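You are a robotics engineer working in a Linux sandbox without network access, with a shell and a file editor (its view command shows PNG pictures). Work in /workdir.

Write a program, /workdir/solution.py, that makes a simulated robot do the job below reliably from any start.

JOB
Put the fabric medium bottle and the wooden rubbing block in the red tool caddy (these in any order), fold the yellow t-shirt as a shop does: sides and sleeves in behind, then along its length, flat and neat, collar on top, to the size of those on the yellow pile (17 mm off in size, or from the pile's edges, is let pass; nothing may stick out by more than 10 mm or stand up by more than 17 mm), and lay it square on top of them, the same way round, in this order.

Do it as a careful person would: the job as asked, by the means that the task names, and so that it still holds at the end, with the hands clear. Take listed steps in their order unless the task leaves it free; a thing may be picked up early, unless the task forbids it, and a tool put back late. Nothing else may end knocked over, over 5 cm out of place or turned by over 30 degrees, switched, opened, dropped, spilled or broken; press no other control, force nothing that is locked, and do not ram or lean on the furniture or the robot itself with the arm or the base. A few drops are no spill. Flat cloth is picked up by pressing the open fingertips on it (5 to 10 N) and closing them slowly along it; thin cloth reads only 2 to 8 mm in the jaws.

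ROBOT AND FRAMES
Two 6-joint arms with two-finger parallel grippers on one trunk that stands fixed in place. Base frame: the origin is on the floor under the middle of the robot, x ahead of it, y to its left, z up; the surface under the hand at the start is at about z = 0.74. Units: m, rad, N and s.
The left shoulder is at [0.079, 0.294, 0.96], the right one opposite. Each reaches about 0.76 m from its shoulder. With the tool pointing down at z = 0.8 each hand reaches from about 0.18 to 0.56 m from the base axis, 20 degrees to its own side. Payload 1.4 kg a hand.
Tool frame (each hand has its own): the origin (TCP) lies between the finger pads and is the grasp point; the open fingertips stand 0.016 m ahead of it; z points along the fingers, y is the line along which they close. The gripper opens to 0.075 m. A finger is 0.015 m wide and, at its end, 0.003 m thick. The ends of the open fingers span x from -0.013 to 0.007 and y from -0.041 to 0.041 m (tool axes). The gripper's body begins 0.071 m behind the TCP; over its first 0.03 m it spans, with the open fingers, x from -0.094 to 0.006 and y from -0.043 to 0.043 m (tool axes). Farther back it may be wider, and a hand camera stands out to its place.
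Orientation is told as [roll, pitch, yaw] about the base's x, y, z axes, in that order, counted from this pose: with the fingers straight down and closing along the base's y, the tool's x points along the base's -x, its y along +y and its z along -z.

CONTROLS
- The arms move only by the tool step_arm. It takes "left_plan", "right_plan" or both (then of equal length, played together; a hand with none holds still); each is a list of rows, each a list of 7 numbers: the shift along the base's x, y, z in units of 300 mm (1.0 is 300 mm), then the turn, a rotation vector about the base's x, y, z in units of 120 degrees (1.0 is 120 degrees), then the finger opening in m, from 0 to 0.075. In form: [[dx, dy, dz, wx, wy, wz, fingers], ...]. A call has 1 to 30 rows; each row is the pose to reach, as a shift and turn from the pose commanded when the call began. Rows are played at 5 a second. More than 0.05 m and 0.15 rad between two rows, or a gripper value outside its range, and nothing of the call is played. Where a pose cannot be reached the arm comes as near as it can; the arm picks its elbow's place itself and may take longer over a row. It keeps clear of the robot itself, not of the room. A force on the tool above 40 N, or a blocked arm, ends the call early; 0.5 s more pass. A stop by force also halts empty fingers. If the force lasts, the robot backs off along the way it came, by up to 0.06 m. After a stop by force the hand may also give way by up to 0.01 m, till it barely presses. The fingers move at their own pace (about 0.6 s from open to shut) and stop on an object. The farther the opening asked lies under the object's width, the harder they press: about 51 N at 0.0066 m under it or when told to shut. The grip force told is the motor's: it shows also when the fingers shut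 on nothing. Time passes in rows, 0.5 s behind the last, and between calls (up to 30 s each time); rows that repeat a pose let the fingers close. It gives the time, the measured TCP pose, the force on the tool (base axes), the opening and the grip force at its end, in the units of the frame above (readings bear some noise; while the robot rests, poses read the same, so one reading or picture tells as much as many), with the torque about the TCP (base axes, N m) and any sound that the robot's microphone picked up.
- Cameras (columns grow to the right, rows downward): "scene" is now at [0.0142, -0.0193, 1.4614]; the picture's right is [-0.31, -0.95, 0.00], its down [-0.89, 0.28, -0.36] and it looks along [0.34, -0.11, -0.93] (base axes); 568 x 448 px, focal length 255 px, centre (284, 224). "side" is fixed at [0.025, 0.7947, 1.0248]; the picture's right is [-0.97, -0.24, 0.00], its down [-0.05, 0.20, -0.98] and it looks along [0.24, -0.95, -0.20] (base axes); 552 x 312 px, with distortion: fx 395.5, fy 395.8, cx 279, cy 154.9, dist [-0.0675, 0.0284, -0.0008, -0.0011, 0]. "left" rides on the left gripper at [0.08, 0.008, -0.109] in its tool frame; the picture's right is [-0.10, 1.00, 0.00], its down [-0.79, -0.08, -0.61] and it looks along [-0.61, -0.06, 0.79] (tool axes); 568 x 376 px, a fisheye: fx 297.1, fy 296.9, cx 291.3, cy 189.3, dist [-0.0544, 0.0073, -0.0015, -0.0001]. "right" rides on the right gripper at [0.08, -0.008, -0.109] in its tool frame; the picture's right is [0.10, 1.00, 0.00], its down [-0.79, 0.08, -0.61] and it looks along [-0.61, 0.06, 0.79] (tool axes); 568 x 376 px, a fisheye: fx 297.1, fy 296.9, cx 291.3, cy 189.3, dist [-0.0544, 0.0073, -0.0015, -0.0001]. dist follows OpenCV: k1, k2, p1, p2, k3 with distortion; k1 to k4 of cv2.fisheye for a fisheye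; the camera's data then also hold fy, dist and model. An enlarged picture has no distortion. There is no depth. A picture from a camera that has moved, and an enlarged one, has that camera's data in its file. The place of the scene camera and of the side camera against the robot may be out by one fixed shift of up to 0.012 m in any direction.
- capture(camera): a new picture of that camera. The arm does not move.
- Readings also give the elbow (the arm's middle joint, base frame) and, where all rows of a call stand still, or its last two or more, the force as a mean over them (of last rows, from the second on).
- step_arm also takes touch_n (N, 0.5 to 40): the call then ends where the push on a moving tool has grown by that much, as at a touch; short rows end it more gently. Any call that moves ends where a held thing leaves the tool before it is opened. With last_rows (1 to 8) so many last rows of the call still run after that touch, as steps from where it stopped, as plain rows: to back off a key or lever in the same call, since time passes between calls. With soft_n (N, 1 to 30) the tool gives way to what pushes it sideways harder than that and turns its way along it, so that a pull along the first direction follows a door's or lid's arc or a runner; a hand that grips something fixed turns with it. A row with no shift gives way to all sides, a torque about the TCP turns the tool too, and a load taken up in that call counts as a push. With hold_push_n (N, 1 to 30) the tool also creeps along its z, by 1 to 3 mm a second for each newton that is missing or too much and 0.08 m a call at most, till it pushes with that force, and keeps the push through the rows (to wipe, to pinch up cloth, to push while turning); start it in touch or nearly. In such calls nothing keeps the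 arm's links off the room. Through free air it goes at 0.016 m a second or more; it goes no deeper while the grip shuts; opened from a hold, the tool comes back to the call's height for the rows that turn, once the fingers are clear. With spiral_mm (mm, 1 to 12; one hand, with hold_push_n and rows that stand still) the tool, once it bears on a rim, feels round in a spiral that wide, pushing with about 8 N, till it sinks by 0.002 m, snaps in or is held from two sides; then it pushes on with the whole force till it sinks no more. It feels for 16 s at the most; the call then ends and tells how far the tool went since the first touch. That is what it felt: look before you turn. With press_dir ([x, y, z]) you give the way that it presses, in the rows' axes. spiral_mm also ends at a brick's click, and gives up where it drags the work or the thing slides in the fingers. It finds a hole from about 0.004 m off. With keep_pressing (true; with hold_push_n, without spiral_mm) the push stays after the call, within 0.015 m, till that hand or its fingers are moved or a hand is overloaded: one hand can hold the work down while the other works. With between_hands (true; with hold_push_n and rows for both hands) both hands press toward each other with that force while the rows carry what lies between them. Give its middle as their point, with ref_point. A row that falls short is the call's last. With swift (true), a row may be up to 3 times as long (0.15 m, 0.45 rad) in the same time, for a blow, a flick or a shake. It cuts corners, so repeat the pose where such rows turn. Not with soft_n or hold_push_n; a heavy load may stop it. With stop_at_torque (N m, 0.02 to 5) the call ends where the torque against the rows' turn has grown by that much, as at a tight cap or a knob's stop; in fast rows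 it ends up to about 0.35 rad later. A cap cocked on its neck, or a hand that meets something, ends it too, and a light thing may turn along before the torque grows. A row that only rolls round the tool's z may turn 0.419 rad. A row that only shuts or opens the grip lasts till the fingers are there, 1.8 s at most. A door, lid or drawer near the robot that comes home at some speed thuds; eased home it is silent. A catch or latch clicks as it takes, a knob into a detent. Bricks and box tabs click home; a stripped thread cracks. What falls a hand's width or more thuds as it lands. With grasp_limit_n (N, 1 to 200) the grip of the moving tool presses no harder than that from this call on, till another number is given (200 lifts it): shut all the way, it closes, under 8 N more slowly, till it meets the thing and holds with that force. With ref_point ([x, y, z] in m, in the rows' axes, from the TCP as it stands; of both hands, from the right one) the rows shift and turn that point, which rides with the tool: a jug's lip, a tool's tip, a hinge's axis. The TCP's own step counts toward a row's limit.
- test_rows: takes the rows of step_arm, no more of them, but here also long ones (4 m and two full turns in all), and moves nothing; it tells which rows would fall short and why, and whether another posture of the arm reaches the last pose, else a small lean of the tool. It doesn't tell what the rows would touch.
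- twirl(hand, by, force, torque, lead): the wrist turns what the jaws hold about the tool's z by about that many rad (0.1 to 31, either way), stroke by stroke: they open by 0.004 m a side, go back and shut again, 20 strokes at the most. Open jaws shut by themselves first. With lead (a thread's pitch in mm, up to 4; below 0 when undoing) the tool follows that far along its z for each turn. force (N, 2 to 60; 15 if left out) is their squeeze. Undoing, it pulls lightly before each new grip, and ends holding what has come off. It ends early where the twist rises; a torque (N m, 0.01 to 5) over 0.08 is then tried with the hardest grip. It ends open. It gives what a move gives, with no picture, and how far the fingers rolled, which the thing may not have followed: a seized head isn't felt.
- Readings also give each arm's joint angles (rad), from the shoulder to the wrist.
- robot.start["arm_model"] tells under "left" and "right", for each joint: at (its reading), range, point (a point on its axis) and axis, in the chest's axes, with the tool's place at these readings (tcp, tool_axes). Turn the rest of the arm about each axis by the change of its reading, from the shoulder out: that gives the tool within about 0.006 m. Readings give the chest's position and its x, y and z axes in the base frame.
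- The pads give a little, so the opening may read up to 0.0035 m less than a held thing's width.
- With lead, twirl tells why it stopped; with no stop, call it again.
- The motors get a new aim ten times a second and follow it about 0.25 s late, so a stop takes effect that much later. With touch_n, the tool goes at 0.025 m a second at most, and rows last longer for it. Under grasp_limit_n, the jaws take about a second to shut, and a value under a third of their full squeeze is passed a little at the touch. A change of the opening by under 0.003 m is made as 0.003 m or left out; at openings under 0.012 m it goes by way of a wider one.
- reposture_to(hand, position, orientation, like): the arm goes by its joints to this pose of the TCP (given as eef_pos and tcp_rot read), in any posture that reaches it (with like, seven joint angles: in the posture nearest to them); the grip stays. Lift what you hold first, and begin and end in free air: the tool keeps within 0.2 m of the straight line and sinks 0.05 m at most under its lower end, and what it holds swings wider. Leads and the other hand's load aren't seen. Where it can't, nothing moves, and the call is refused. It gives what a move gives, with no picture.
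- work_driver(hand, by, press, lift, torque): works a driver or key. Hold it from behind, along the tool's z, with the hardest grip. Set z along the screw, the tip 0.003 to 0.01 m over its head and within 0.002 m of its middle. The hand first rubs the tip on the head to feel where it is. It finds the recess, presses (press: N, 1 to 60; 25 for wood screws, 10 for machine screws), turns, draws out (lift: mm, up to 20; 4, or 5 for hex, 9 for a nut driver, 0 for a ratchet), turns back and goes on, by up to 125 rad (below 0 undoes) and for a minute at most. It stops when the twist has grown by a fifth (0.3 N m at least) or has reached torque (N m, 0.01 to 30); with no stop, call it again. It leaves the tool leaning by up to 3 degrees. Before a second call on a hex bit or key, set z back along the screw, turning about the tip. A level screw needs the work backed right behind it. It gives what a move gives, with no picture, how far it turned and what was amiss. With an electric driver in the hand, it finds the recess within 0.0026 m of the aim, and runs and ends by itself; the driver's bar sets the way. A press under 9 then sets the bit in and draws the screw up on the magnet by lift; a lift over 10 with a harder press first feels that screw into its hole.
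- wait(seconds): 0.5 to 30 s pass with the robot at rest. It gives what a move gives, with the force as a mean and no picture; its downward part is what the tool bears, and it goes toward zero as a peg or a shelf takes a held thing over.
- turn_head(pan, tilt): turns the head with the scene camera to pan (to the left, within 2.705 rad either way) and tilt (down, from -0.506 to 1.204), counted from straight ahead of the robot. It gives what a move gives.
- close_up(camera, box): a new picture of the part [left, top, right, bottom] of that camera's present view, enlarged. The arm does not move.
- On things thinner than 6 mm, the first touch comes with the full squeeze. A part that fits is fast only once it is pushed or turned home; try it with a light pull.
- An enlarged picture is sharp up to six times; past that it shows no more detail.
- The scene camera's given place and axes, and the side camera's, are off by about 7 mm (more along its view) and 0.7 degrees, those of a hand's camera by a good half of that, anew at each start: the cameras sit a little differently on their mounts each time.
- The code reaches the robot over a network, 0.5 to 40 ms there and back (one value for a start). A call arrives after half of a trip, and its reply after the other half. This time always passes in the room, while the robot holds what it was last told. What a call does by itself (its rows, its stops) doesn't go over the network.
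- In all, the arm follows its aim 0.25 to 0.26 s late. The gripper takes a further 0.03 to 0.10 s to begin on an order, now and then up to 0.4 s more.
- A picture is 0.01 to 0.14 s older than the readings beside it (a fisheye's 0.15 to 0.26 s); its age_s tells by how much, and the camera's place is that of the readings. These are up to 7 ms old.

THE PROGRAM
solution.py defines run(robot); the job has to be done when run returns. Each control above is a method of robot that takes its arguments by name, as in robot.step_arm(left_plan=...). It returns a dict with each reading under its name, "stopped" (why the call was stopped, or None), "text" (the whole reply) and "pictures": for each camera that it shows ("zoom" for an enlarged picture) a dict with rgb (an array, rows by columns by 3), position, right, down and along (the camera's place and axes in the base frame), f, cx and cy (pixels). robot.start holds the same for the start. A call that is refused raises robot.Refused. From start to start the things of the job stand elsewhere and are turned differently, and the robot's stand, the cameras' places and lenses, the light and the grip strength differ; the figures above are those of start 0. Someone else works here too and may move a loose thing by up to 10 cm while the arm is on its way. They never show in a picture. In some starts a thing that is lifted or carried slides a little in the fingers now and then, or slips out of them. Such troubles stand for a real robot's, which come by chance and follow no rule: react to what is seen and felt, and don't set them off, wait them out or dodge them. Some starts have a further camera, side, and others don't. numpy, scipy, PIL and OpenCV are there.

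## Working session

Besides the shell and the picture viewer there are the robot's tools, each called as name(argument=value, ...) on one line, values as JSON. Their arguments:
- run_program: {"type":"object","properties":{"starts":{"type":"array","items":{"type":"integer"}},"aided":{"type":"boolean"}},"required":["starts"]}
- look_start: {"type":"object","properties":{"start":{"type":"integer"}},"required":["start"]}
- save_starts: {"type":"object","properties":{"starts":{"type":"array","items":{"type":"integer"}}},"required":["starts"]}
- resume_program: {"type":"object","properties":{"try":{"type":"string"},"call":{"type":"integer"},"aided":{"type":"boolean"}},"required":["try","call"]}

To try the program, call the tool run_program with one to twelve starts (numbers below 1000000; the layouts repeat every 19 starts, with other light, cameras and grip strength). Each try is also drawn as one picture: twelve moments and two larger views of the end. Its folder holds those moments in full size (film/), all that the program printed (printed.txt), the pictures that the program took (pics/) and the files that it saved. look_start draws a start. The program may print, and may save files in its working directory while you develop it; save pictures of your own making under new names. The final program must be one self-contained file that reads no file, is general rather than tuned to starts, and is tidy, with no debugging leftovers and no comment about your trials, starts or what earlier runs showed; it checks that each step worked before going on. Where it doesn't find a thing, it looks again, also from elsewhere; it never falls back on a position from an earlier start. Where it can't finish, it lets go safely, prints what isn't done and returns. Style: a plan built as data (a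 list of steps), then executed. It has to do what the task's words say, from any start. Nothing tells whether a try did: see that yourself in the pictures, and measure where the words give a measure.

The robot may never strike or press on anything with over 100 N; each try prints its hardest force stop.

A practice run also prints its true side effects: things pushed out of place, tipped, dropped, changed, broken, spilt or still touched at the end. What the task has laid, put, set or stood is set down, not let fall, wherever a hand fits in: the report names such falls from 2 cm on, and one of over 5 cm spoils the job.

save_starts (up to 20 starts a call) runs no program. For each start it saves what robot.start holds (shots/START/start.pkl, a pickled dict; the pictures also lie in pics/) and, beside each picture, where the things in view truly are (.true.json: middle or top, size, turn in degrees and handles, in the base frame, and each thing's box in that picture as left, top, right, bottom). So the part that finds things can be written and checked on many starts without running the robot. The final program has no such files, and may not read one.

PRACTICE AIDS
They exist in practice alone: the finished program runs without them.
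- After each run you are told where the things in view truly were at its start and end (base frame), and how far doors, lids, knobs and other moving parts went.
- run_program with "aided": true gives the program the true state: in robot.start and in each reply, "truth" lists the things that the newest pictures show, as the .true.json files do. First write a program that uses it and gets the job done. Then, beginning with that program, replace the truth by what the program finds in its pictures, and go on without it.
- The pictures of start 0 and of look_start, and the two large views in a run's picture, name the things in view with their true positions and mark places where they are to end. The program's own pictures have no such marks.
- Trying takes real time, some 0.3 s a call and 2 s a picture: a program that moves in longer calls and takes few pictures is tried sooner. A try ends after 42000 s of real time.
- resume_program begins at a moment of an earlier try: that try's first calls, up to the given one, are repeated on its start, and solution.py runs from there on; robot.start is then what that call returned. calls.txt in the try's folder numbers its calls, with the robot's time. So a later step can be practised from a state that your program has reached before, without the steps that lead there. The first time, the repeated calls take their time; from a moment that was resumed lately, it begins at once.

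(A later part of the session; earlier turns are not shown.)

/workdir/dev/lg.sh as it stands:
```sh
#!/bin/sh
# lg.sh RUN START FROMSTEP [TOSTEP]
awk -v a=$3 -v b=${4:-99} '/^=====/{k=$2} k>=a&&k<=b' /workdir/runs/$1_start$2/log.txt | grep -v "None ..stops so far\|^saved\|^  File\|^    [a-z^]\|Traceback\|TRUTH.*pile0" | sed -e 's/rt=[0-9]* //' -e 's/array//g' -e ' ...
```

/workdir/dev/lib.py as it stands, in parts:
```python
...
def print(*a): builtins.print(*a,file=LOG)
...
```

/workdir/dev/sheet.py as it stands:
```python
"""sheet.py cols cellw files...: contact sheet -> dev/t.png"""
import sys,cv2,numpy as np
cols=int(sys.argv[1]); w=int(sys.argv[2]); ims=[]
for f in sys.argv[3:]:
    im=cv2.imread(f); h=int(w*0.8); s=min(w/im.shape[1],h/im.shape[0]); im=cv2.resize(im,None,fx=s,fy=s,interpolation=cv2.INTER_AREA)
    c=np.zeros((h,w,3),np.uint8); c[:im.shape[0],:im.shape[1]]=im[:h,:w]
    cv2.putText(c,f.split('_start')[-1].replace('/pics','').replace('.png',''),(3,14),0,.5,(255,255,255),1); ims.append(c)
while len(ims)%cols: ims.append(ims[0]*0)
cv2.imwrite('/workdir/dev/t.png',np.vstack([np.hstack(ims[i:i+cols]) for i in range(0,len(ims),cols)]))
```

```bash
cd /workdir; W=160 dev/lg.sh 021 4 2 2 | head -45; echo; echo ------10; W=160 dev/lg.sh 021 10 1 2 | head -150
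```

```text
===== 2 put the block in the caddy
#41 look<look_for close_up
 > find_caddy Frame(origin=([0.499 , 0.2383]), angle=0.0)
 > look_for Frame(origin=([0.5626, 0.1312]), angle=6.709836959838867)
#43 t=43.0 move<hover_over n=11 L p=[0.5773 0.1279 0.8256] e=[ 8 -2 1] lean=[ 6 18 0] F=[-6.4, 1.8, -0.2] w=0.064 g=0.1
#44 sight<left_hand_view capture
 > register (([-0.0007, 0.0124, 0.0012, 0.0064, 0.0162, 0.038 ]), 384)
 > hover_over Frame(origin=([0.5642, 0.1302]), angle=8.130102157592773)
#46 t=44.7 move<pick_up n=2 L p=[0.5648 0.1311 0.8017] e=[-7 1 2] lean=[ 8 17 0] F=[-1.2, 0.8, 2.7] w=0.064 g=0.1
#47 t=45.4 settle<pick_up n=1 L p=[0.5762 0.1281 0.8009] e=[ 0 -2 1] lean=[ 8 18 -1] F=[-12.1, 5.2, -0.3] w=0.064 g=0.1
#48 t=46.1 settle<pick_up n=1 L p=[0.5692 0.1304 0.796 ] e=[-4 -1 -3] lean=[ 8 17 0] F=[11.7, -4.6, -0.7] w=0.064 g=0.2
#49 t=48.0 pick_up<put_in_caddy n=5 L p=[0.5699 0.1349 0.7855] e=[0 0 0] lean=[ 8 18 1] F=[6.8, -2.9, 4.0] w=0.064 g=0.0
 ! stopped in row 4 (left hand): the force on the tool changed by as much as was asked; the commanded pose now lies on the row's line, as far along as the tool 
#50 t=48.7 grip<set_down_and_clear n=1 L p=[0.5713 0.1331 0.7861] e=[ 1 -2 1] lean=[ 8 18 0] F=[-11.6, 3.7, 1.1] w=0.064 g=0.0
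#52 t=51.9 move<park n=13 L p=[0.3794 0.4171 1.1169] e=[-1 -3 -3] lean=[16 60 -1] F=[1.6, 1.0, 3.8] w=0.045 g=0.1
#53 t=52.6 park<set_down_and_clear reposture_to {'hand': 'left', 'position': [0.3571879316355442, 0.4066771650987342, 1.1190960349673558], 'orientation': [-2.77
#54 look<look_for close_up
 > find_caddy Frame(origin=([0.499 , 0.2383]), angle=0.0)
 > look_for Frame(origin=([0.5611, 0.1314]), angle=7.125016689300537)
#56 t=55.6 move<hover_over n=11 L p=[0.5724 0.1298 0.8271] e=[4 0 2] lean=[ 7 18 -3] F=[-7.9, 3.4, 0.2] w=0.064 g=0.1
#57 sight<left_hand_view capture
 > register (([0.0018, 0.0003, 0.0003, 0.0212, 0.0324, 0.0246]), 408)
 > hover_over Frame(origin=([0.5657, 0.1318]), angle=6.340191841125488)
#59 t=57.1 move<pick_up n=2 L p=[0.5681 0.1305 0.8016] e=[-5 0 2] lean=[ 7 17 0] F=[-1.2, 0.7, 1.5] w=0.064 g=0.0
#60 t=57.8 settle<pick_up n=1 L p=[0.5785 0.1282 0.8019] e=[ 2 -2 2] lean=[ 7 18 -1] F=[-10.4, 4.2, 0.5] w=0.064 g=0.1
#61 t=58.5 settle<pick_up n=1 L p=[0.5686 0.1317 0.7962] e=[-4 -1 -3] lean=[ 7 17 0] F=[11.3, -4.7, -1.1] w=0.064 g=0.0
#62 t=60.4 pick_up<put_in_caddy n=5 L p=[0.5695 0.1346 0.7859] e=[0 0 0] lean=[ 6 17 1] F=[-5.3, 1.6, 1.6] w=0.064 g=0.1
 ! stopped in row 4 (left hand): the force on the tool changed by as much as was asked; the commanded pose now lies on the row's line, as far along as the tool 
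#63 t=61.1 grip<set_down_and_clear n=1 L p=[0.5696 0.1345 0.786 ] e=[0 0 0] lean=[ 6 17 1] F=[-5.5, 0.5, 0.9] w=0.064 g=0.1
#65 t=64.3 move<park n=13 L p=[0.3795 0.4211 1.1169] e=[ 0 1 -3] lean=[17 59 -1] F=[0.3, -0.7, -0.8] w=0.045 g=0.0
#66 t=65.0 park<set_down_and_clear reposture_to {'hand': 'left', 'position': [0.35538609935492094, 0.4063786854658938, 1.1187491878843459], 'orientation': [-2.7
#67 look<look_for close_up
 > find_caddy Frame(origin=([0.499 , 0.2383]), angle=0.0)
 > look_for Frame(origin=([0.5632, 0.1319]), angle=6.911227226257324)
#69 t=68.2 move<hover_over n=11 L p=[0.5766 0.1306 0.8287] e=[6 0 4] lean=[ 6 18 -3] F=[-7.1, 3.2, 0.3] w=0.064 g=0.0
#70 sight<left_hand_view capture
 > register (([-0.0012, 0.0011, 0.0015, 0.0178, 0.0318, 0.0245]), 400)
 > hover_over Frame(origin=([0.5659, 0.1327]), angle=7.4958577156066895)
#72 t=69.6 move<pick_up n=2 L p=[0.5687 0.1307 0.8023] e=[-5 0 3] lean=[ 7 17 0] F=[-5.6, 2.4, 1.7] w=0.064 g=0.0
#73 t=70.3 settle<pick_up n=1 L p=[0.5782 0.1288 0.8021] e=[ 1 -2 3] lean=[ 7 18 0] F=[-12.2, 5.0, 0.3] w=0.064 g=0.1
#74 t=71.0 settle<pick_up n=1 L p=[0.5701 0.132 0.7962] e=[-3 0 -3] lean=[ 7 17 0] F=[11.3, -4.5, -1.2] w=0.064 g=0.0
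#75 t=72.8 pick_up<put_in_caddy n=5 L p=[0.5696 0.1358 0.7869] e=[0 0 0] lean=[ 7 17 1] F=[-4.4, 1.1, 2.4] w=0.064 g=0.0
 ! stopped in row 4 (left hand): the force on the tool changed by as much as was asked; the commanded pose now lies on the row's line, as far along as the tool 
#76 t=73.5 grip<set_down_and_clear n=1 L p=[0.5696 0.1358 0.787 ] e=[0 0 0] lean=[ 7 17 1] F=[-3.0, 1.5, 1.8] w=0.064 g=0.0
#78 t=76.6 move<park n=13 L p=[0.3781 0.4234 1.1147] e=[-2 3 -5] lean=[16 59 -1] F=[0.2, 0.3, -1.6] w=0.045 g=0.1

------10
===== 1 put the bottle in the caddy
#18 look<look_for close_up
 > find_caddy Frame(origin=([0.396 , 0.1915]), angle=0.0)
 > look_for Frame(origin=([0.3253, 0.0099]), angle=0.0)
#20 t=20.1 move<hover_over n=14 L p=[0.3336 0.0046 0.8691] e=[ 6 -4 -1] lean=[-33 2 0] F=[-4.0, 4.9, 0.1] w=0.075 g=0.0
#21 sight<left_hand_view capture
 > register (([-0.0063, 0.0019, 0.0003, 0.0124, -0.0017, 0.0295]), 664)
 > hover_over Frame(origin=([0.3248, 0.0091]), angle=0.0)
#23 t=21.9 move<pick_up n=3 L p=[0.325 0.0104 0.8269] e=[-2 3 3] lean=[-33 -1 1] F=[-1.5, 0.3, 1.3] w=0.075 g=0.1
#24 t=22.6 settle<pick_up n=1 L p=[0.3294 0.0061 0.8253] e=[1 1 1] lean=[-33 0 0] F=[-5.8, 6.1, 1.4] w=0.075 g=0.0
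#25 t=25.1 pick_up<put_in_caddy n=5 L p=[0.3291 0.0065 0.7776] e=[0 1 3] lean=[-33 0 1] F=[-1.0, 0.2, 2.8] w=0.075 g=0.1
#26 t=27.1 grip<pick_up n=1 L p=[0.3291 0.0073 0.7754] e=[0 2 1] lean=[-33 0 0] F=[-3.8, 2.0, 1.2] w=0.0381 g=33.2
#28 t=28.8 move<pick_up n=3 L p=[0.3292 0.0078 0.8339] e=[ 2 0 -2] lean=[-33 0 0] F=[-1.1, 0.6, -3.8] w=0.0378 g=32.5
#30 t=30.0 move<set_in_caddy n=3 L p=[0.345 0.0448 0.8384] e=[-1 3 -2] lean=[-12 0 1] F=[6.0, -4.6, -2.9] w=0.0378 g=32.1
#31 sight<left_hand_view capture
 > register (([-0.0007, -0.0055, -0.0016, 0.0292, 0.0364, -0.0288]), 996)
 > find_caddy Frame(origin=([0.399 , 0.1955]), angle=0.0)
#33 t=32.4 move<set_in_caddy n=7 L p=[0.3496 0.199 0.8392] e=[-2 -4 -1] lean=[-9 -1 -1] F=[5.5, -3.1, -2.0] w=0.0378 g=31.9
#34 t=33.1 settle<set_in_caddy n=1 L p=[0.3502 0.2026 0.8392] e=[-3 -3 -1] lean=[-10 -1 -1] F=[1.2, -1.5, -2.6] w=0.0378 g=31.4
#35 t=35.9 set_in_caddy<put_in_caddy n=9 L p=[0.3517 0.204 0.7991] e=[0 0 0] lean=[-10 -1 -1] F=[-5.3, 0.5, -0.4] w=0.0378 g=31.5
 ! stopped in row 7 (left hand): the force on the tool changed by as much as was asked; the commanded pose now lies on the row's line, as far along as the tool 
#36 t=36.8 grip<set_down_and_clear n=1 L p=[0.3522 0.2045 0.7992] e=[1 0 0] lean=[-10 -1 0] F=[0.7, 0.0, 0.5] w=0.0558 g=0.1
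#38 t=40.0 move<park n=13 L p=[0.3772 0.4222 1.1124] e=[-3 2 -8] lean=[16 59 1] F=[1.1, -0.3, -3.2] w=0.0447 g=0.1
#39 t=40.7 park<set_down_and_clear reposture_to {'hand': 'left', 'position': [0.3642285024043165, 0.41788529898276106, 1.125532257011708], 'orientation': [-2.77
#40 look<look_for close_up
 > find_caddy Frame(origin=([0.4153, 0.2662]), angle=-23.962486267089844)
 > look_for Frame(origin=([0.3441, 0.2019]), angle=0.0)
#42 t=44.4 move<hover_over n=14 L p=[0.3414 0.2095 0.8708] e=[-4 5 1] lean=[66 1 1] F=[-0.7, 0.5, 1.4] w=0.0747 g=0.1
#43 sight<left_hand_view capture
 > register (([-0.0024, 0.0036, -0.0008, 0.0171, 0.0261, 0.0005]), 214)
 > hover_over Frame(origin=([0.3451, 0.1962]), angle=0.0)
#45 t=46.0 move<pick_up n=3 L p=[0.3414 0.2008 0.8255] e=[-5 2 1] lean=[66 0 1] F=[-0.6, 0.5, 2.3] w=0.0747 g=0.0
#46 t=46.8 settle<pick_up n=1 L p=[0.3483 0.1991 0.824 ] e=[-2 1 0] lean=[66 0 0] F=[-5.4, 1.4, 1.2] w=0.0747 g=0.0
#47 t=49.2 pick_up<put_in_caddy n=5 L p=[0.3474 0.1992 0.777 ] e=[-2 2 1] lean=[66 0 0] F=[-1.5, 0.4, 2.4] w=0.0747 g=0.0
#48 t=51.1 grip<pick_up n=1 L p=[0.3488 0.1985 0.7764] e=[-1 1 0] lean=[66 0 0] F=[-4.7, 0.5, 0.8] w=0.0381 g=33.1
#50 t=52.3 move<pick_up n=3 L p=[0.3497 0.198 0.833 ] e=[ 3 -1 -3] lean=[66 0 -1] F=[0.6, -0.3, -4.5] w=0.0381 g=32.5
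#52 t=55.5 move<set_in_caddy n=13 L p=[0.3094 0.1475 0.8396] e=[ 1 -2 0] lean=[-32 1 0] F=[0.1, -0.2, -2.2] w=0.0375 g=29.3
#53 sight<left_hand_view capture
 > register (([ 0.0018, -0.0051, 0.0033, 0.0212, 0.0353, 0.0863]), 640)
 > find_caddy Frame(origin=([0.4195, 0.2681]), angle=-23.682083129882812)
#55 t=58.0 move<set_in_caddy n=7 L p=[0.3807 0.2937 0.8397] e=[1 0 0] lean=[-33 1 1] F=[-5.8, 1.0, -0.3] w=0.0375 g=30.3
#56 t=61.3 set_in_caddy<put_in_caddy n=9 L p=[0.377 0.2948 0.7837] e=[0 0 0] lean=[-34 -1 0] F=[4.5, -0.8, -0.8] w=0.0378 g=30.4
 ! stopped in row 9 (left hand): the force on the tool changed by as much as was asked; the commanded pose now lies on the row's line, as far along as the tool 
#57 t=62.2 grip<set_down_and_clear n=1 L p=[0.3776 0.2945 0.7836] e=[1 0 0] lean=[-34 0 0] F=[1.7, 0.2, 0.4] w=0.0558 g=0.1
#59 t=66.2 move<park n=17 L p=[0.3802 0.4167 1.1154] e=[ 0 -3 -5] lean=[13 59 0] F=[2.5, 0.2, 2.9] w=0.0447 g=0.0
#60 t=67.0 park<set_down_and_clear reposture_to {'hand': 'left', 'position': [0.3648143128539882, 0.4194618071927879, 1.1230360840721865], 'orientation': [-2.77
#61 look<look_for close_up
 > find_caddy Frame(origin=([0.4153, 0.2664]), angle=-24.304550170898438)
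 > look_for Frame(origin=([0.378 , 0.2905]), angle=0.0)
offsets {'left': ([ 0.0004, -0.0034, 0.0024]), 'right': ([-0.008 , -0.0017, -0.0061])}
TRUTH (last seen) yellow t-shirt {'centre': [0.474, -0.19, 0.742], 'corners': [[0.243, -0.023, 0.742], [0.243, -0.356, 0.742], [0.589, -0.442, 0.743], [0.589, 0
TRUTH (last seen) pile {'centre': [0.368, -0.542, 0.771], 'yaw': -95.0, 'tilt': 0}
===== 2 put the block in the caddy
#62 look<look_for close_up
 > find_caddy Frame(origin=([0.4154, 0.2666]), angle=-24.304550170898438)
 > look_for Frame(origin=([0.4279, 0.0102]), angle=19.440034866333008)
#64 t=70.5 move<hover_over n=12 L p=[0.4383 0.0109 0.825 ] e=[8 0 0] lean=[19 2 -1] F=[-7.1, 4.6, 0.1] w=0.0636 g=0.0
#65 sight<left_hand_view capture
 > register (([ 0.0058, 0.0107, 0.0007, 0.021 , -0.0021, 0.0127]), 782)
 > hover_over Frame(origin=([0.4258, 0.0085]), angle=19.133642196655273)
#67 t=72.1 move<pick_up n=2 L p=[0.4246 0.0137 0.8014] e=[-4 4 3] lean=[19 0 1] F=[-0.5, 0.4, 1.6] w=0.0636 g=0.0
#68 t=72.8 settle<pick_up n=1 L p=[0.4328 0.0075 0.7994] e=[1 1 1] lean=[19 1 0] F=[-9.1, 6.7, -0.3] w=0.0636 g=0.0
#69 t=73.5 settle<pick_up n=1 L p=[0.4283 0.0101 0.7962] e=[ 0 2 -2] lean=[19 0 1] F=[7.9, -6.0, -0.7] w=0.0636 g=0.1
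#70 t=75.9 pick_up<put_in_caddy n=5 L p=[0.4287 0.0101 0.7552] e=[0 2 3] lean=[19 0 0] F=[-1.8, 1.3, 3.8] w=0.0636 g=0.0
#71 t=77.4 grip<pick_up n=1 L p=[0.4285 0.0099 0.7535] e=[0 2 2] lean=[19 0 0] F=[2.8, -1.6, 2.0] w=0.042 g=32.4
#73 t=78.4 move<pick_up n=2 L p=[0.4333 0.0084 0.8055] e=[ 5 -1 -5] lean=[19 1 -1] F=[1.3, -1.2, -4.2] w=0.042 g=32.9
#75 t=80.3 move<set_in_caddy n=7 L p=[0.3053 0.1524 0.813 ] e=[-3 2 -1] lean=[-11 -1 1] F=[4.6, -2.8, -1.7] w=0.042 g=32.9
#76 sight<left_hand_view capture
 > register (([-0.0036, -0.0144, 0.0024, 0.0307, 0.0433, 0.055 ]), 658)
 > find_caddy Frame(origin=([0.4247, 0.2719]), angle=-24.227745056152344)
#78 t=82.9 move<set_in_caddy n=8 L p=[0.458 0.2559 0.8147] e=[2 1 1] lean=[-11 1 1] F=[-7.4, 1.6, -0.8] w=0.0417 g=32.9
#79 t=86.2 set_in_caddy<put_in_caddy n=9 L p=[0.4549 0.2565 0.7573] e=[0 0 0] lean=[-12 0 0] F=[-6.3, 0.6, 1.1] w=0.0417 g=31.1
 ! stopped in row 9 (left hand): the force on the tool changed by as much as was asked; the commanded pose now lies on the row's line, as far along as the tool 
#80 t=87.2 grip<set_down_and_clear n=1 L p=[0.4538 0.2563 0.7566] e=[-1 0 -1] lean=[-12 0 0] F=[5.6, 0.0, -1.7] w=0.0555 g=0.0
#82 t=90.7 move<park n=14 L p=[0.3783 0.4202 1.1162] e=[-2 0 -4] lean=[15 59 1] F=[2.9, 2.7, 3.4] w=0.0447 g=0.0
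#83 t=91.4 park<set_down_and_clear reposture_to {'hand': 'left', 'position': [0.3626355834840455, 0.4231922042375332, 1.1199840639311154], 'orientation': [-2.77
#84 look<look_for close_up
 > find_caddy Frame(origin=([0.4153, 0.2667]), angle=-24.443954467773438)
 > look_for Frame(origin=([0.4564, 0.2616]), angle=-11.633628845214844)
offsets {'left': ([ 0.0025, -0.0072, 0.0054]), 'right': ([-0.008 , -0.0017, -0.0061])}
TRUTH (last seen) yellow t-shirt {'centre': [0.474, -0.19, 0.742], 'corners': [[0.243, -0.023, 0.742], [0.243, -0.356, 0.742], [0.589, -0.442, 0.743], [0.589, 0
TRUTH (last seen) pile {'centre': [0.368, -0.542, 0.771], 'yaw': -95.0, 'tilt': 0}
```

```bash
cd /workdir; ls runs/021_start10/film runs/021_start10/pics | grep -v json | tr '\n' ' '; cat runs/021_start10/printed.txt | head; python3 dev/sheet.py 3 520 $(ls runs/021_start10/pics/*.png | grep -v "000_" | sed -n 7,12p)
```

```text
runs/021_start10/film: 00_0s.png 01_11s.png 02_32s.png 03_51s.png 04_77s.png 05_96s.png 06_118s.png 07_147s.png 08_191s.png 09_225s.png 10_288s.png 11_335s.png  runs/021_start10/pics: 000_left.png 000_right.png 000_scene.png 000_side.png 007_scene.png 008_zoom.png 011_left.png 012_right.png 018_scene.png 019_zoom.png 020_zoom.png 023_left.png 035_left.png 046_zoom.png 049_left.png 061_left.png 071_zoom.png 072_zoom.png 075_left.png 088_left.png 098_zoom.png 099_zoom.png 103_left.png 106_left.png 109_left.png 118_zoom.png 122_right.png 125_right.png 129_right.png 150_zoom.png 151_zoom.png 152_zoom.png 156_right.png 170_zoom.png 171_zoom.png 172_zoom.png 176_right.png 189_zoom.png 190_zoom.png 191_zoom.png 194_right.png 208_zoom.png 209_zoom.png 210_zoom.png 211_zoom.png 214_left.png 215_right.png 218_left.png 220_right.png 223_left.png 224_right.png 227_left.png 228_right.png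 238_side.png 239_zoom.png 244_side.png 245_zoom.png 254_zoom.png 255_zoom.png 256_side.png 257_zoom.png 269_zoom.png 281_zoom.png 300_zoom.png 316_zoom.png 322_zoom.png FAILED at 8 Trouble('the pile is not back in its place')
```

View /workdir/dev/t.png

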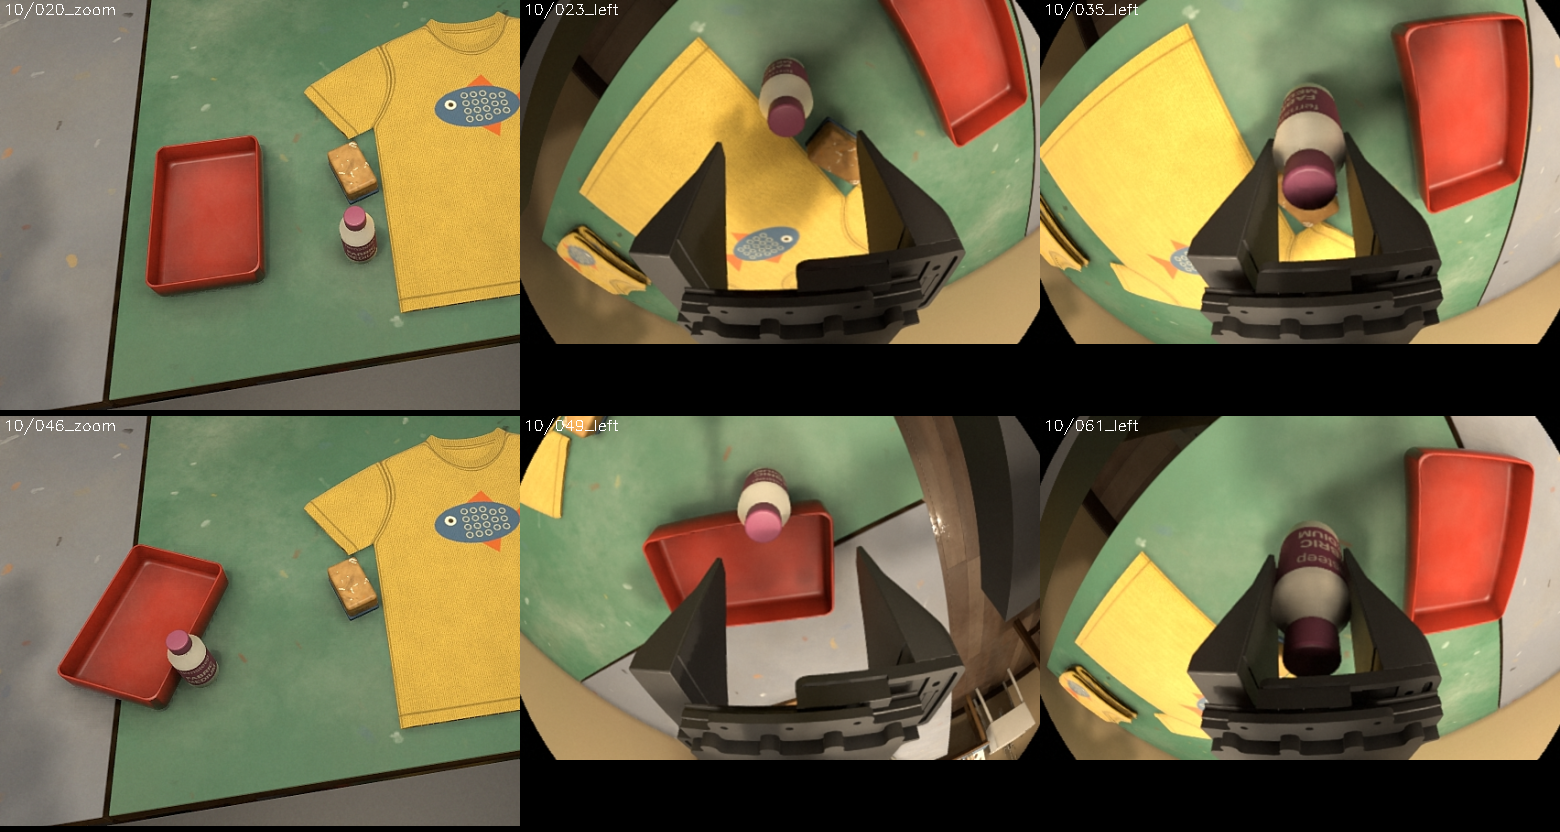

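```bash
cd /workdir; for s in 0 17; do echo ---- $s; W=160 dev/lg.sh 021 $s 5 6 | cut -c1-150| head -60; done
```

```text
---- 0
===== 5 fold the sides and sleeves in behind
#91 move<carry_cloth TEST right hand would fall short: row 26, 27 (row 26: the arm would meet the other arm; short by 0.006 m and 0.017 rad; another p
#93 t=104.4 move<carry_cloth n=26 L p=[ 0.2625 -0.0762 1.0325] e=[ 9 -3 2] lean=[ -6 7 -18] F=[-4.4, 6.1, -4.8] w=0.0035 g=15.8
#93 t=104.4 move<carry_cloth n=26 R p=[ 0.6241 -0.1073 1.0286] e=[-4 -2 -2] lean=[-8 50 11] F=[-12.0, -4.2, -5.9] w=0.0032 g=51.2
#94 t=110.0 move<carry_cloth n=25 L p=[ 0.2584 -0. 0.7558] e=[-2 0 1] lean=[-5 -4 0] F=[4.2, -4.7, -2.5] w=0.0035 g=15.5
#94 t=110.0 move<carry_cloth n=25 R p=[ 0.6255 -0.0364 0.7555] e=[-9 -4 0] lean=[-8 39 7] F=[-11.0, -4.6, 6.4] w=0.0032 g=50.8
#95 t=110.7 settle<fold_sides n=1 R p=[ 0.6316 -0.0304 0.7566] e=[-4 -1 2] lean=[-8 40 9] F=[-13.1, -7.2, 5.3] w=0.0032 g=51.1
#97 t=111.6 move<let_go n=1 L p=[0.2606 0.0063 0.7551] e=[ 0 -2 0] lean=[-5 -4 0] F=[4.1, -5.2, -2.6] w=0.0246 g=0.0
#97 t=111.6 move<let_go n=1 R p=[ 0.6354 -0.0237 0.7577] e=[ 0 -2 3] lean=[-8 42 9] F=[3.6, 1.5, 5.5] w=0.0243 g=0.2
#99 t=112.6 move<let_go n=2 L p=[0.2619 0.0128 0.784 ] e=[ 0 -3 -1] lean=[-5 -3 0] F=[-0.1, -1.5, -3.0] w=0.0246 g=0.0
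#99 t=112.6 move<let_go n=2 R p=[ 0.6356 -0.0117 0.7799] e=[-1 2 -5] lean=[-8 44 9] F=[12.1, 5.5, -2.4] w=0.0243 g=0.1
#101 t=116.7 move<park n=17 L p=[0.3756 0.4204 1.1183] e=[-4 0 -2] lean=[17 58 0] F=[-2.4, -1.9, -4.2] w=0.0456 g=0.1
#101 t=116.7 move<park n=17 R p=[ 0.4192 -0.4268 1.283 ] e=[-1 -7 3] lean=[-17 81 1] F=[-1.7, 1.8, -4.7] w=0.0451 g=0.1
#102 t=117.5 park<let_go reposture_to {'hand': 'left', 'position': [0.3571733376171415, 0.4174605936730977, 1.127132512204424], 'orientation': [-2.775
#103 t=118.2 park<let_go reposture_to {'hand': 'right', 'position': [0.41313491795256474, -0.4155733258823723, 1.2849236358834923], 'orientation': [1.
offsets {'left': ([ 0.008 , -0.0014, -0.0017]), 'right': ([-0.0089, -0.0002, -0.0051])}
TRUTH (last seen) yellow t-shirt {'centre': [0.474, -0.091, 0.747], 'corners': [[0.237, -0.154, 0.742], [0.651, -0.202, 0.746], [0.67, -0.025, 0.744],
TRUTH (last seen) pile {'centre': [0.338, -0.506, 0.771], 'yaw': -80.0, 'tilt': 0}
#104 look close_up
TRUTH after5 yellow t-shirt {'centre': [0.474, -0.091, 0.747], 'corners': [[0.237, -0.154, 0.742], [0.651, -0.202, 0.746], [0.67, -0.025, 0.744], [0.2
TRUTH after5 pile {'centre': [0.338, -0.506, 0.771], 'yaw': -80.0, 'tilt': 0}
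===== 6 draw the pile within reach of both hands
#105 look<shirt_points close_up
 > side_line (Frame(origin=([0.2405, 0.0263]), angle=np.float64(-7.0482355164513235)), np.float64(0.002095579096609862))
 > side_line (Frame(origin=([ 0.2248, -0.1541]), angle=np.float64(-6.272660624667715)), np.float64(0.0014684640073385847))
 > measure_strip (Frame(origin=([ 0.68 , -0.1162]), angle=np.float64(-6.66044807055952)), np.float64(0.1780138339314881))
#106 look<see_print close_up
 > register (([ 0.013 , 0.0083, -0. , 0. , -0. , -0.0288]), 606)
 > see_pile Frame(origin=([ 0.343 , -0.5059]), angle=np.float64(10.603181500858422))
#108 t=123.0 move<push_pile n=16 R p=[ 0.3452 -0.6022 0.8354] e=[ 0 -3 0] lean=[-79 19 -6] F=[-4.8, 4.2, -0.5] w=0.0751 g=0.1
#109 sight<push_pile capture
 > register (([0.0129, 0.0186, 0.0079, 0.0415, 0.0365, 0.067 ]), 578)
#111 t=124.7 move<push_pile n=4 R p=[ 0.3432 -0.6172 0.8068] e=[-2 2 2] lean=[-80 18 -6] F=[-5.0, 4.9, 0.2] w=0.0751 g=0.1
#112 t=126.0 push_pile<fetch_pile n=4 R p=[ 0.344 -0.6196 0.7626] e=[-1 0 3] lean=[-80 18 -6] F=[0.6, 1.3, 3.5] w=0.0751 g=0.2
#113 t=127.2 touch_down<push_pile n=3 R p=[ 0.3457 -0.6208 0.7564] e=[ 0 -1 6] lean=[-80 18 -6] F=[0.9, 0.6, 2.8] w=0.0751 g=0.0
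#114 t=128.3 touch_down<push_pile n=3 R p=[ 0.3461 -0.6207 0.7548] e=[ 1 -1 6] lean=[-80 18 -6] F=[-2.8, 3.5, 11.0] w=0.0748 g=0.0
#115 t=129.5 touch_down<push_pile n=3 R p=[ 0.3459 -0.6212 0.7553] e=[ 1 -2 6] lean=[-80 18 -6] F=[-0.8, 0.4, 8.9] w=0.0748 g=0.0
#116 t=131.0 push_pile<fetch_pile n=15 R p=[ 0.3469 -0.5922 0.7501] e=[0 0 6] lean=[-80 10 -1] F=[4.9, -4.9, -1.4] w=0.0751 g=0.0
 ! stopped in row 5 (right hand): the arm was blocked (forearm on something outside); the commanded pose is now the measured one ['the right forearm l
#117 t=131.9 push_pile<fetch_pile n=1 R p=[ 0.3452 -0.5936 0.7519] e=[0 0 0] lean=[-80 9 -1] F=[3.9, -3.6, -1.6] w=0.0751 g=0.1
 ! stopped in row 1 (right hand): the arm was blocked (forearm on something outside); the commanded pose is now the measured one ['the right forearm l
#119 t=136.3 move<park n=19 R p=[ 0.4204 -0.425 1.2755] e=[ 0 -5 -4] lean=[-16 80 1] F=[-1.3, 1.5, -3.5] w=0.0451 g=0.0
#120 t=137.1 park<push_pile reposture_to {'hand': 'right', 'position': [0.400249321795833, -0.43418741863539867, 1.2770319028488564], 'orientation': [
#121 look<see_print close_up
#122 look<see_print close_up
#123 look<see_print close_up
 > register (([ 0.0087, 0.0063, -0. , 0. , -0. , -0.0203]), 568)
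 > see_pile Frame(origin=([ 0.336 , -0.4859]), angle=np.float64(16.391632615628847))
#125 t=141.8 move<push_pile n=16 R p=[ 0.3425 -0.5851 0.8365] e=[ 1 -4 2] lean=[-73 13 -3] F=[-4.8, 4.2, -1.0] w=0.0751 g=0.1
#126 sight<push_pile capture
 > register (([0.0021, 0.003 , 0.0055, 0.0146, 0.0484, 0.0539]), 560)
#128 t=143.4 move<push_pile n=3 R p=[ 0.3391 -0.5987 0.807 ] e=[-2 2 2] lean=[-74 12 -3] F=[-4.7, 5.4, 1.2] w=0.0751 g=0.0
#129 t=144.8 push_pile<fetch_pile n=4 R p=[ 0.3397 -0.6004 0.7617] e=[-1 1 2] lean=[-74 12 -3] F=[0.1, 0.8, 2.7] w=0.0751 g=0.1
#130 t=145.9 touch_down<push_pile n=3 R p=[ 0.3399 -0.6008 0.7565] e=[-1 0 6] lean=[-74 12 -3] F=[-2.8, 2.1, 5.3] w=0.0748 g=0.1
#131 t=147.1 touch_down<push_pile n=3 R p=[ 0.3401 -0.6002 0.756 ] e=[-1 1 6] lean=[-74 12 -3] F=[-0.3, 0.4, 9.2] w=0.0748 g=0.0
#132 t=148.1 push_pile<fetch_pile n=12 R p=[ 0.343 -0.5897 0.7557] e=[0 0 6] lean=[-73 8 -5] F=[-5.7, 2.7, 3.9] w=0.0748 g=0.1
 ! stopped in row 3 (right hand): the arm was blocked; the commanded pose is now the measured one ['the right forearm leant on something, up to 29 N',
#133 t=149.1 push_pile<fetch_pile n=1 R p=[ 0.3366 -0.5819 0.7621] e=[0 0 0] lean=[-72 4 -6] F=[3.9, -2.8, -0.7] w=0.0751 g=0.0
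 ! stopped in row 1 (right hand): the arm was blocked (forearm on something outside); the commanded pose is now the measured one ['the right forearm l
#135 t=153.6 move<park n=19 R p=[ 0.4152 -0.4289 1.2741] e=[-5 -9 -6] lean=[-15 81 2] F=[1.0, -0.1, 0.2] w=0.0451 g=0.0
---- 17
===== 5 fold the sides and sleeves in behind
#97 move<carry_cloth TEST left hand would fall short: row 23 (row 23: the arm would meet the other arm; short by 0.007 m and 0.035 rad; another postur
#99 t=102.5 move<carry_cloth n=26 L p=[ 0.262 -0.0112 1.076 ] e=[3 4 0] lean=[ -6 11 -14] F=[-1.6, 4.4, -5.2] w=0.0029 g=50.5
#99 t=102.5 move<carry_cloth n=26 R p=[ 0.6261 -0.0476 1.072 ] e=[-2 0 -5] lean=[-7 53 17] F=[-4.0, -0.1, -2.7] w=0.0034 g=49.9
#100 t=108.2 move<carry_cloth n=26 L p=[ 0.2574 -0.0003 0.7558] e=[-3 0 1] lean=[-4 -5 0] F=[2.9, -4.1, -2.6] w=0.0028 g=50.5
#100 t=108.2 move<carry_cloth n=26 R p=[ 0.6213 -0.0352 0.7539] e=[-8 -3 -1] lean=[-7 31 5] F=[-12.1, -4.7, 4.8] w=0.0033 g=50.2
#101 t=109.0 settle<fold_sides n=1 R p=[ 0.625 -0.0305 0.7548] e=[-5 -1 0] lean=[-7 32 6] F=[-12.4, -6.9, 3.4] w=0.0033 g=50.0
#103 t=109.7 move<let_go n=1 L p=[0.2586 0.0094 0.7549] e=[-2 1 0] lean=[-5 -5 0] F=[3.9, -4.4, -3.0] w=0.0238 g=0.2
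#103 t=109.7 move<let_go n=1 R p=[ 0.6303 -0.0229 0.7562] e=[ 0 -1 1] lean=[-7 33 6] F=[-7.8, -4.7, 1.2] w=0.0243 g=0.2
#105 t=110.7 move<let_go n=2 L p=[0.2628 0.0129 0.7832] e=[ 1 -3 -2] lean=[-5 -4 -1] F=[-0.6, -0.8, -3.0] w=0.0238 g=0.2
#105 t=110.7 move<let_go n=2 R p=[ 0.631 -0.0128 0.7797] e=[ 0 1 -5] lean=[-7 35 6] F=[0.0, -0.3, -2.3] w=0.0243 g=0.1
#107 t=114.7 move<park n=17 L p=[0.373 0.4202 1.1146] e=[-7 0 -5] lean=[17 58 0] F=[-1.7, -2.3, -3.6] w=0.0448 g=0.0
#107 t=114.7 move<park n=17 R p=[ 0.418 -0.4272 1.2834] e=[-2 -7 3] lean=[-17 81 0] F=[-3.2, 2.6, -4.1] w=0.0453 g=0.1
#108 t=115.4 park<let_go reposture_to {'hand': 'left', 'position': [0.3563490028497695, 0.43494745143631963, 1.1269357417177865], 'orientation': [-2.7
#109 t=116.2 park<let_go reposture_to {'hand': 'right', 'position': [0.3974361295735692, -0.4447429035577695, 1.275097892251547], 'orientation': [1.94
offsets {'left': ([ 0.0088, -0.0189, -0.0015]), 'right': ([0.0068, 0.029 , 0.0047])}
TRUTH (last seen) yellow t-shirt {'centre': [0.456, -0.104, 0.747], 'corners': [[0.222, -0.153, 0.744], [0.634, -0.208, 0.748], [0.663, -0.049, 0.751]
TRUTH (last seen) pile {'centre': [0.324, -0.644, 0.771], 'yaw': -85.0, 'tilt': 0}
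#110 look close_up
TRUTH after5 yellow t-shirt {'centre': [0.456, -0.104, 0.747], 'corners': [[0.222, -0.153, 0.744], [0.634, -0.208, 0.748], [0.663, -0.049, 0.751], [0.
TRUTH after5 pile {'centre': [0.324, -0.644, 0.771], 'yaw': -85.0, 'tilt': 0}
===== 6 draw the pile within reach of both hands
#111 look<shirt_points close_up
 > side_line (Frame(origin=([0.2412, 0.0342]), angle=np.float64(-9.896877748708263)), np.float64(0.001452135189235853))
 > side_line (Frame(origin=([ 0.2254, -0.1466]), angle=np.float64(-10.519347718265358)), np.float64(0.00260139351992867))
 > measure_strip (Frame(origin=([ 0.6609, -0.1332]), angle=np.float64(-10.20811273348681)), np.float64(0.18391817336515626))
#112 look<see_print close_up
 > register (([ 0.0213, 0.0098, 0. , 0. , -0. , -0.0353]), 522)
 > see_pile Frame(origin=([ 0.3307, -0.635 ]), angle=np.float64(5.074503325131135))
#114 t=120.5 move<push_pile n=13 R p=[ 0.3326 -0.7268 0.836 ] e=[4 1 1] lean=[-48 31 -20] F=[-4.3, 5.7, -0.3] w=0.0183 g=0.0
#115 sight<push_pile capture
 > register (([ 0.0089, -0.0129, 0.0127, -0.0024, -0.067 , -0.0395]), 446)
#117 t=122.0 move<push_pile n=3 R p=[ 0.3274 -0.7451 0.8063] e=[-1 3 1] lean=[-49 29 -21] F=[0.6, 1.3, 2.8] w=0.0183 g=0.0
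#118 t=123.3 push_pile<fetch_pile n=4 R p=[ 0.3326 -0.7598 0.7751] e=[ 4 -12 15] lean=[-51 33 -22] F=[0.1, 1.1, 9.6] w=0.018 g=0.0
#119 t=124.5 touch_down<push_pile n=3 R p=[ 0.3338 -0.7595 0.7731] e=[ 5 -12 6] lean=[-50 33 -22] F=[1.3, -0.8, 5.6] w=0.0181 g=0.0
#120 t=125.6 touch_down<push_pile n=3 R p=[ 0.3336 -0.7591 0.7716] e=[ 5 -11 6] lean=[-50 33 -22] F=[-1.0, 1.7, 8.7] w=0.0181 g=0.1
#121 t=126.7 touch_down<push_pile n=3 R p=[ 0.3335 -0.7588 0.7712] e=[ 5 -11 6] lean=[-50 33 -22] F=[-0.8, 0.2, 8.0] w=0.0181 g=0.0
#123 t=130.4 move<park n=15 R p=[ 0.4208 -0.4204 1.2714] e=[ 1 0 -9] lean=[-15 81 -1] F=[-0.2, -0.7, -4.4] w=0.0453 g=0.0
#124 t=131.2 park<push_pile reposture_to {'hand': 'right', 'position': [0.38849666841787955, -0.4318296107779349, 1.2623562771588586], 'orientation': 
#125 look<see_print close_up
 > register (([ 0.0214, 0.0099, 0. , -0. , -0. , -0.0352]), 476)
 > see_pile Frame(origin=([ 0.3306, -0.6383]), angle=np.float64(5.325475237825361))
 ~~~~~~^^^^^^^^^^^
main.Trouble: the pile does not come within reach of both hands

#126 t=133.6 grip n=1 L p=[0.3782 0.4194 1.1179] e=[-2 -1 -2] lean=[15 59 0] F=[0.5, 1.5, 1.8] w=0.0298 g=0.1
#126 t=133.6 grip n=1 R p=[ 0.4206 -0.4213 1.2826] e=[ 1 -1 3] lean=[-15 81 0] F=[-0.4, 0.9, -4.0] w=0.0303 g=0.0
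#128 t=135.0 move<park n=4 L p=[0.3738 0.4192 1.1151] e=[-6 -1 -5] lean=[16 58 -1] F=[2.2, 0.3, 3.4] w=0.0448 g=0.1
#128 t=135.0 move<park n=4 R p=[ 0.418 -0.4205 1.2721] e=[-2 0 -8] lean=[-15 78 0] F=[2.3, -1.1, 2.9] w=0.0453 g=0.1
#129 t=135.8 park reposture_to {'hand': 'left', 'position': [0.3563490028497695, 0.4349474514363196, 1.1269357417177865], 'orientation': [-2.775557561
#130 t=136.5 park reposture_to {'hand': 'right', 'position': [0.38849666841787955, -0.4318296107779349, 1.2623562771588586], 'orientation': [1.9428902
#131 look close_up
TRUTH yellow t-shirt {'centre': [0.456, -0.104, 0.747], 'corners': [[0.222, -0.153, 0.744], [0.634, -0.208, 0.748], [0.663, -0.049, 0.751], [0.239, 0.
TRUTH pile {'centre': [0.324, -0.65, 0.784], 'yaw': -85.0, 'tilt': 12}
```

```bash
cd /workdir; for s in 10 0 14 17 9; do grep -n "TRUTH after5 yellow" runs/021_start$s/log.txt | cut -c1-330; grep "measure_strip" runs/021_start$s/log.txt | grep ">" | head -1 | cut -c1-150; done; python3 - <<'E'
import glob,re,sys,os
sys.path[:0]=['/workdir/dev','/workdir']
from cam import load
from main import *
rows=[]
for s in (10,0,14,17,9):
    L=open(f'/workdir/runs/021_start{s}/log.txt').read()
    n=int(re.search(r'saved 5 at call (\d+)',L).group(1))
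    fs=sorted(glob.glob(f'/workdir/runs/021_start{s}/pics/*_zoom.png'))
    print(s,n,[os.path.basename(f)[:3] for f in fs])
E
```

```text
180:TRUTH after5 yellow t-shirt {'centre': [0.474, -0.089, 0.746], 'corners': [[0.238, -0.148, 0.746], [0.652, -0.203, 0.746], [0.674, -0.029, 0.755], [0.256, 0.021, 0.752]], 'top_z': 0.764, 'own_corners': [[0.25, -0.03, 0.742], [0.25, -0.079, 0.742], [0.598, -0.049, 0.741], [0.574, -0.168, 0.746]], 'lies_open': 0.51, 'neck': [0
   > measure_strip (Frame(origin=array([ 0.6769, -0.1228]), angle=np.float64(-7.586471552609245)), np.float64(0.1760299011075409))
154:TRUTH after5 yellow t-shirt {'centre': [0.474, -0.091, 0.747], 'corners': [[0.237, -0.154, 0.742], [0.651, -0.202, 0.746], [0.67, -0.025, 0.744], [0.259, 0.027, 0.746]], 'top_z': 0.761, 'own_corners': [[0.25, -0.029, 0.742], [0.245, -0.095, 0.742], [0.592, -0.053, 0.741], [0.575, -0.172, 0.748]], 'lies_open': 0.52, 'neck': [
   > measure_strip (Frame(origin=array([ 0.68  , -0.1162]), angle=np.float64(-6.66044807055952)), np.float64(0.1780138339314881))
155:TRUTH after5 yellow t-shirt {'centre': [0.469, -0.101, 0.747], 'corners': [[0.235, -0.164, 0.745], [0.656, -0.206, 0.751], [0.683, -0.063, 0.745], [0.243, 0.012, 0.748]], 'top_z': 0.766, 'own_corners': [[0.237, -0.022, 0.743], [0.25, -0.084, 0.741], [0.605, -0.069, 0.741], [0.555, -0.166, 0.747]], 'lies_open': 0.53, 'neck': 
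   > measure_strip (Frame(origin=array([ 0.6808, -0.1223]), angle=np.float64(-7.643662864320011)), np.float64(0.18128966782016845))
163:TRUTH after5 yellow t-shirt {'centre': [0.456, -0.104, 0.747], 'corners': [[0.222, -0.153, 0.744], [0.634, -0.208, 0.748], [0.663, -0.049, 0.751], [0.239, 0.025, 0.743]], 'top_z': 0.765, 'own_corners': [[0.227, -0.02, 0.742], [0.24, -0.084, 0.741], [0.588, -0.094, 0.741], [0.542, -0.184, 0.749]], 'lies_open': 0.53, 'neck': [
   > measure_strip (Frame(origin=array([ 0.6609, -0.1332]), angle=np.float64(-10.20811273348681)), np.float64(0.18391817336515626))
164:TRUTH after5 yellow t-shirt {'centre': [0.492, -0.1, 0.745], 'corners': [[0.27, -0.165, 0.714], [0.669, -0.213, 0.749], [0.688, -0.029, 0.754], [0.272, 0.009, 0.742]], 'top_z': 0.761, 'own_corners': [[0.285, -0.041, 0.716], [0.289, -0.104, 0.71], [0.612, -0.064, 0.741], [0.598, -0.163, 0.745]], 'lies_open': 0.53, 'neck': [0.
   > measure_strip (Frame(origin=array([ 0.689 , -0.1194]), angle=np.float64(-6.098682605754444)), np.float64(0.18359449365391786))
10 128 ['008', '019', '020', '046', '071', '072', '098', '099', '118', '150', '151', '152', '170', '171', '172', '189', '190', '191', '208', '209', '210', '211', '239', '245', '254', '255', '257', '269', '281', '300', '316', '322']
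0 103 ['008', '020', '021', '046', '047', '073', '074', '090', '124', '125', '126', '144', '145', '146', '162', '163', '164', '183', '206']
14 105 ['008', '020', '021', '046', '047', '071', '072', '093', '126', '127', '128', '146', '164', '165', '194', '205']
17 109 ['008', '019', '020', '045', '046', '077', '078', '096', '128', '129', '130', '145', '151']
9 111 ['008', '020', '021', '048', '049', '074', '075', '097', '132', '133', '134', '155', '156', '184', '195']
```

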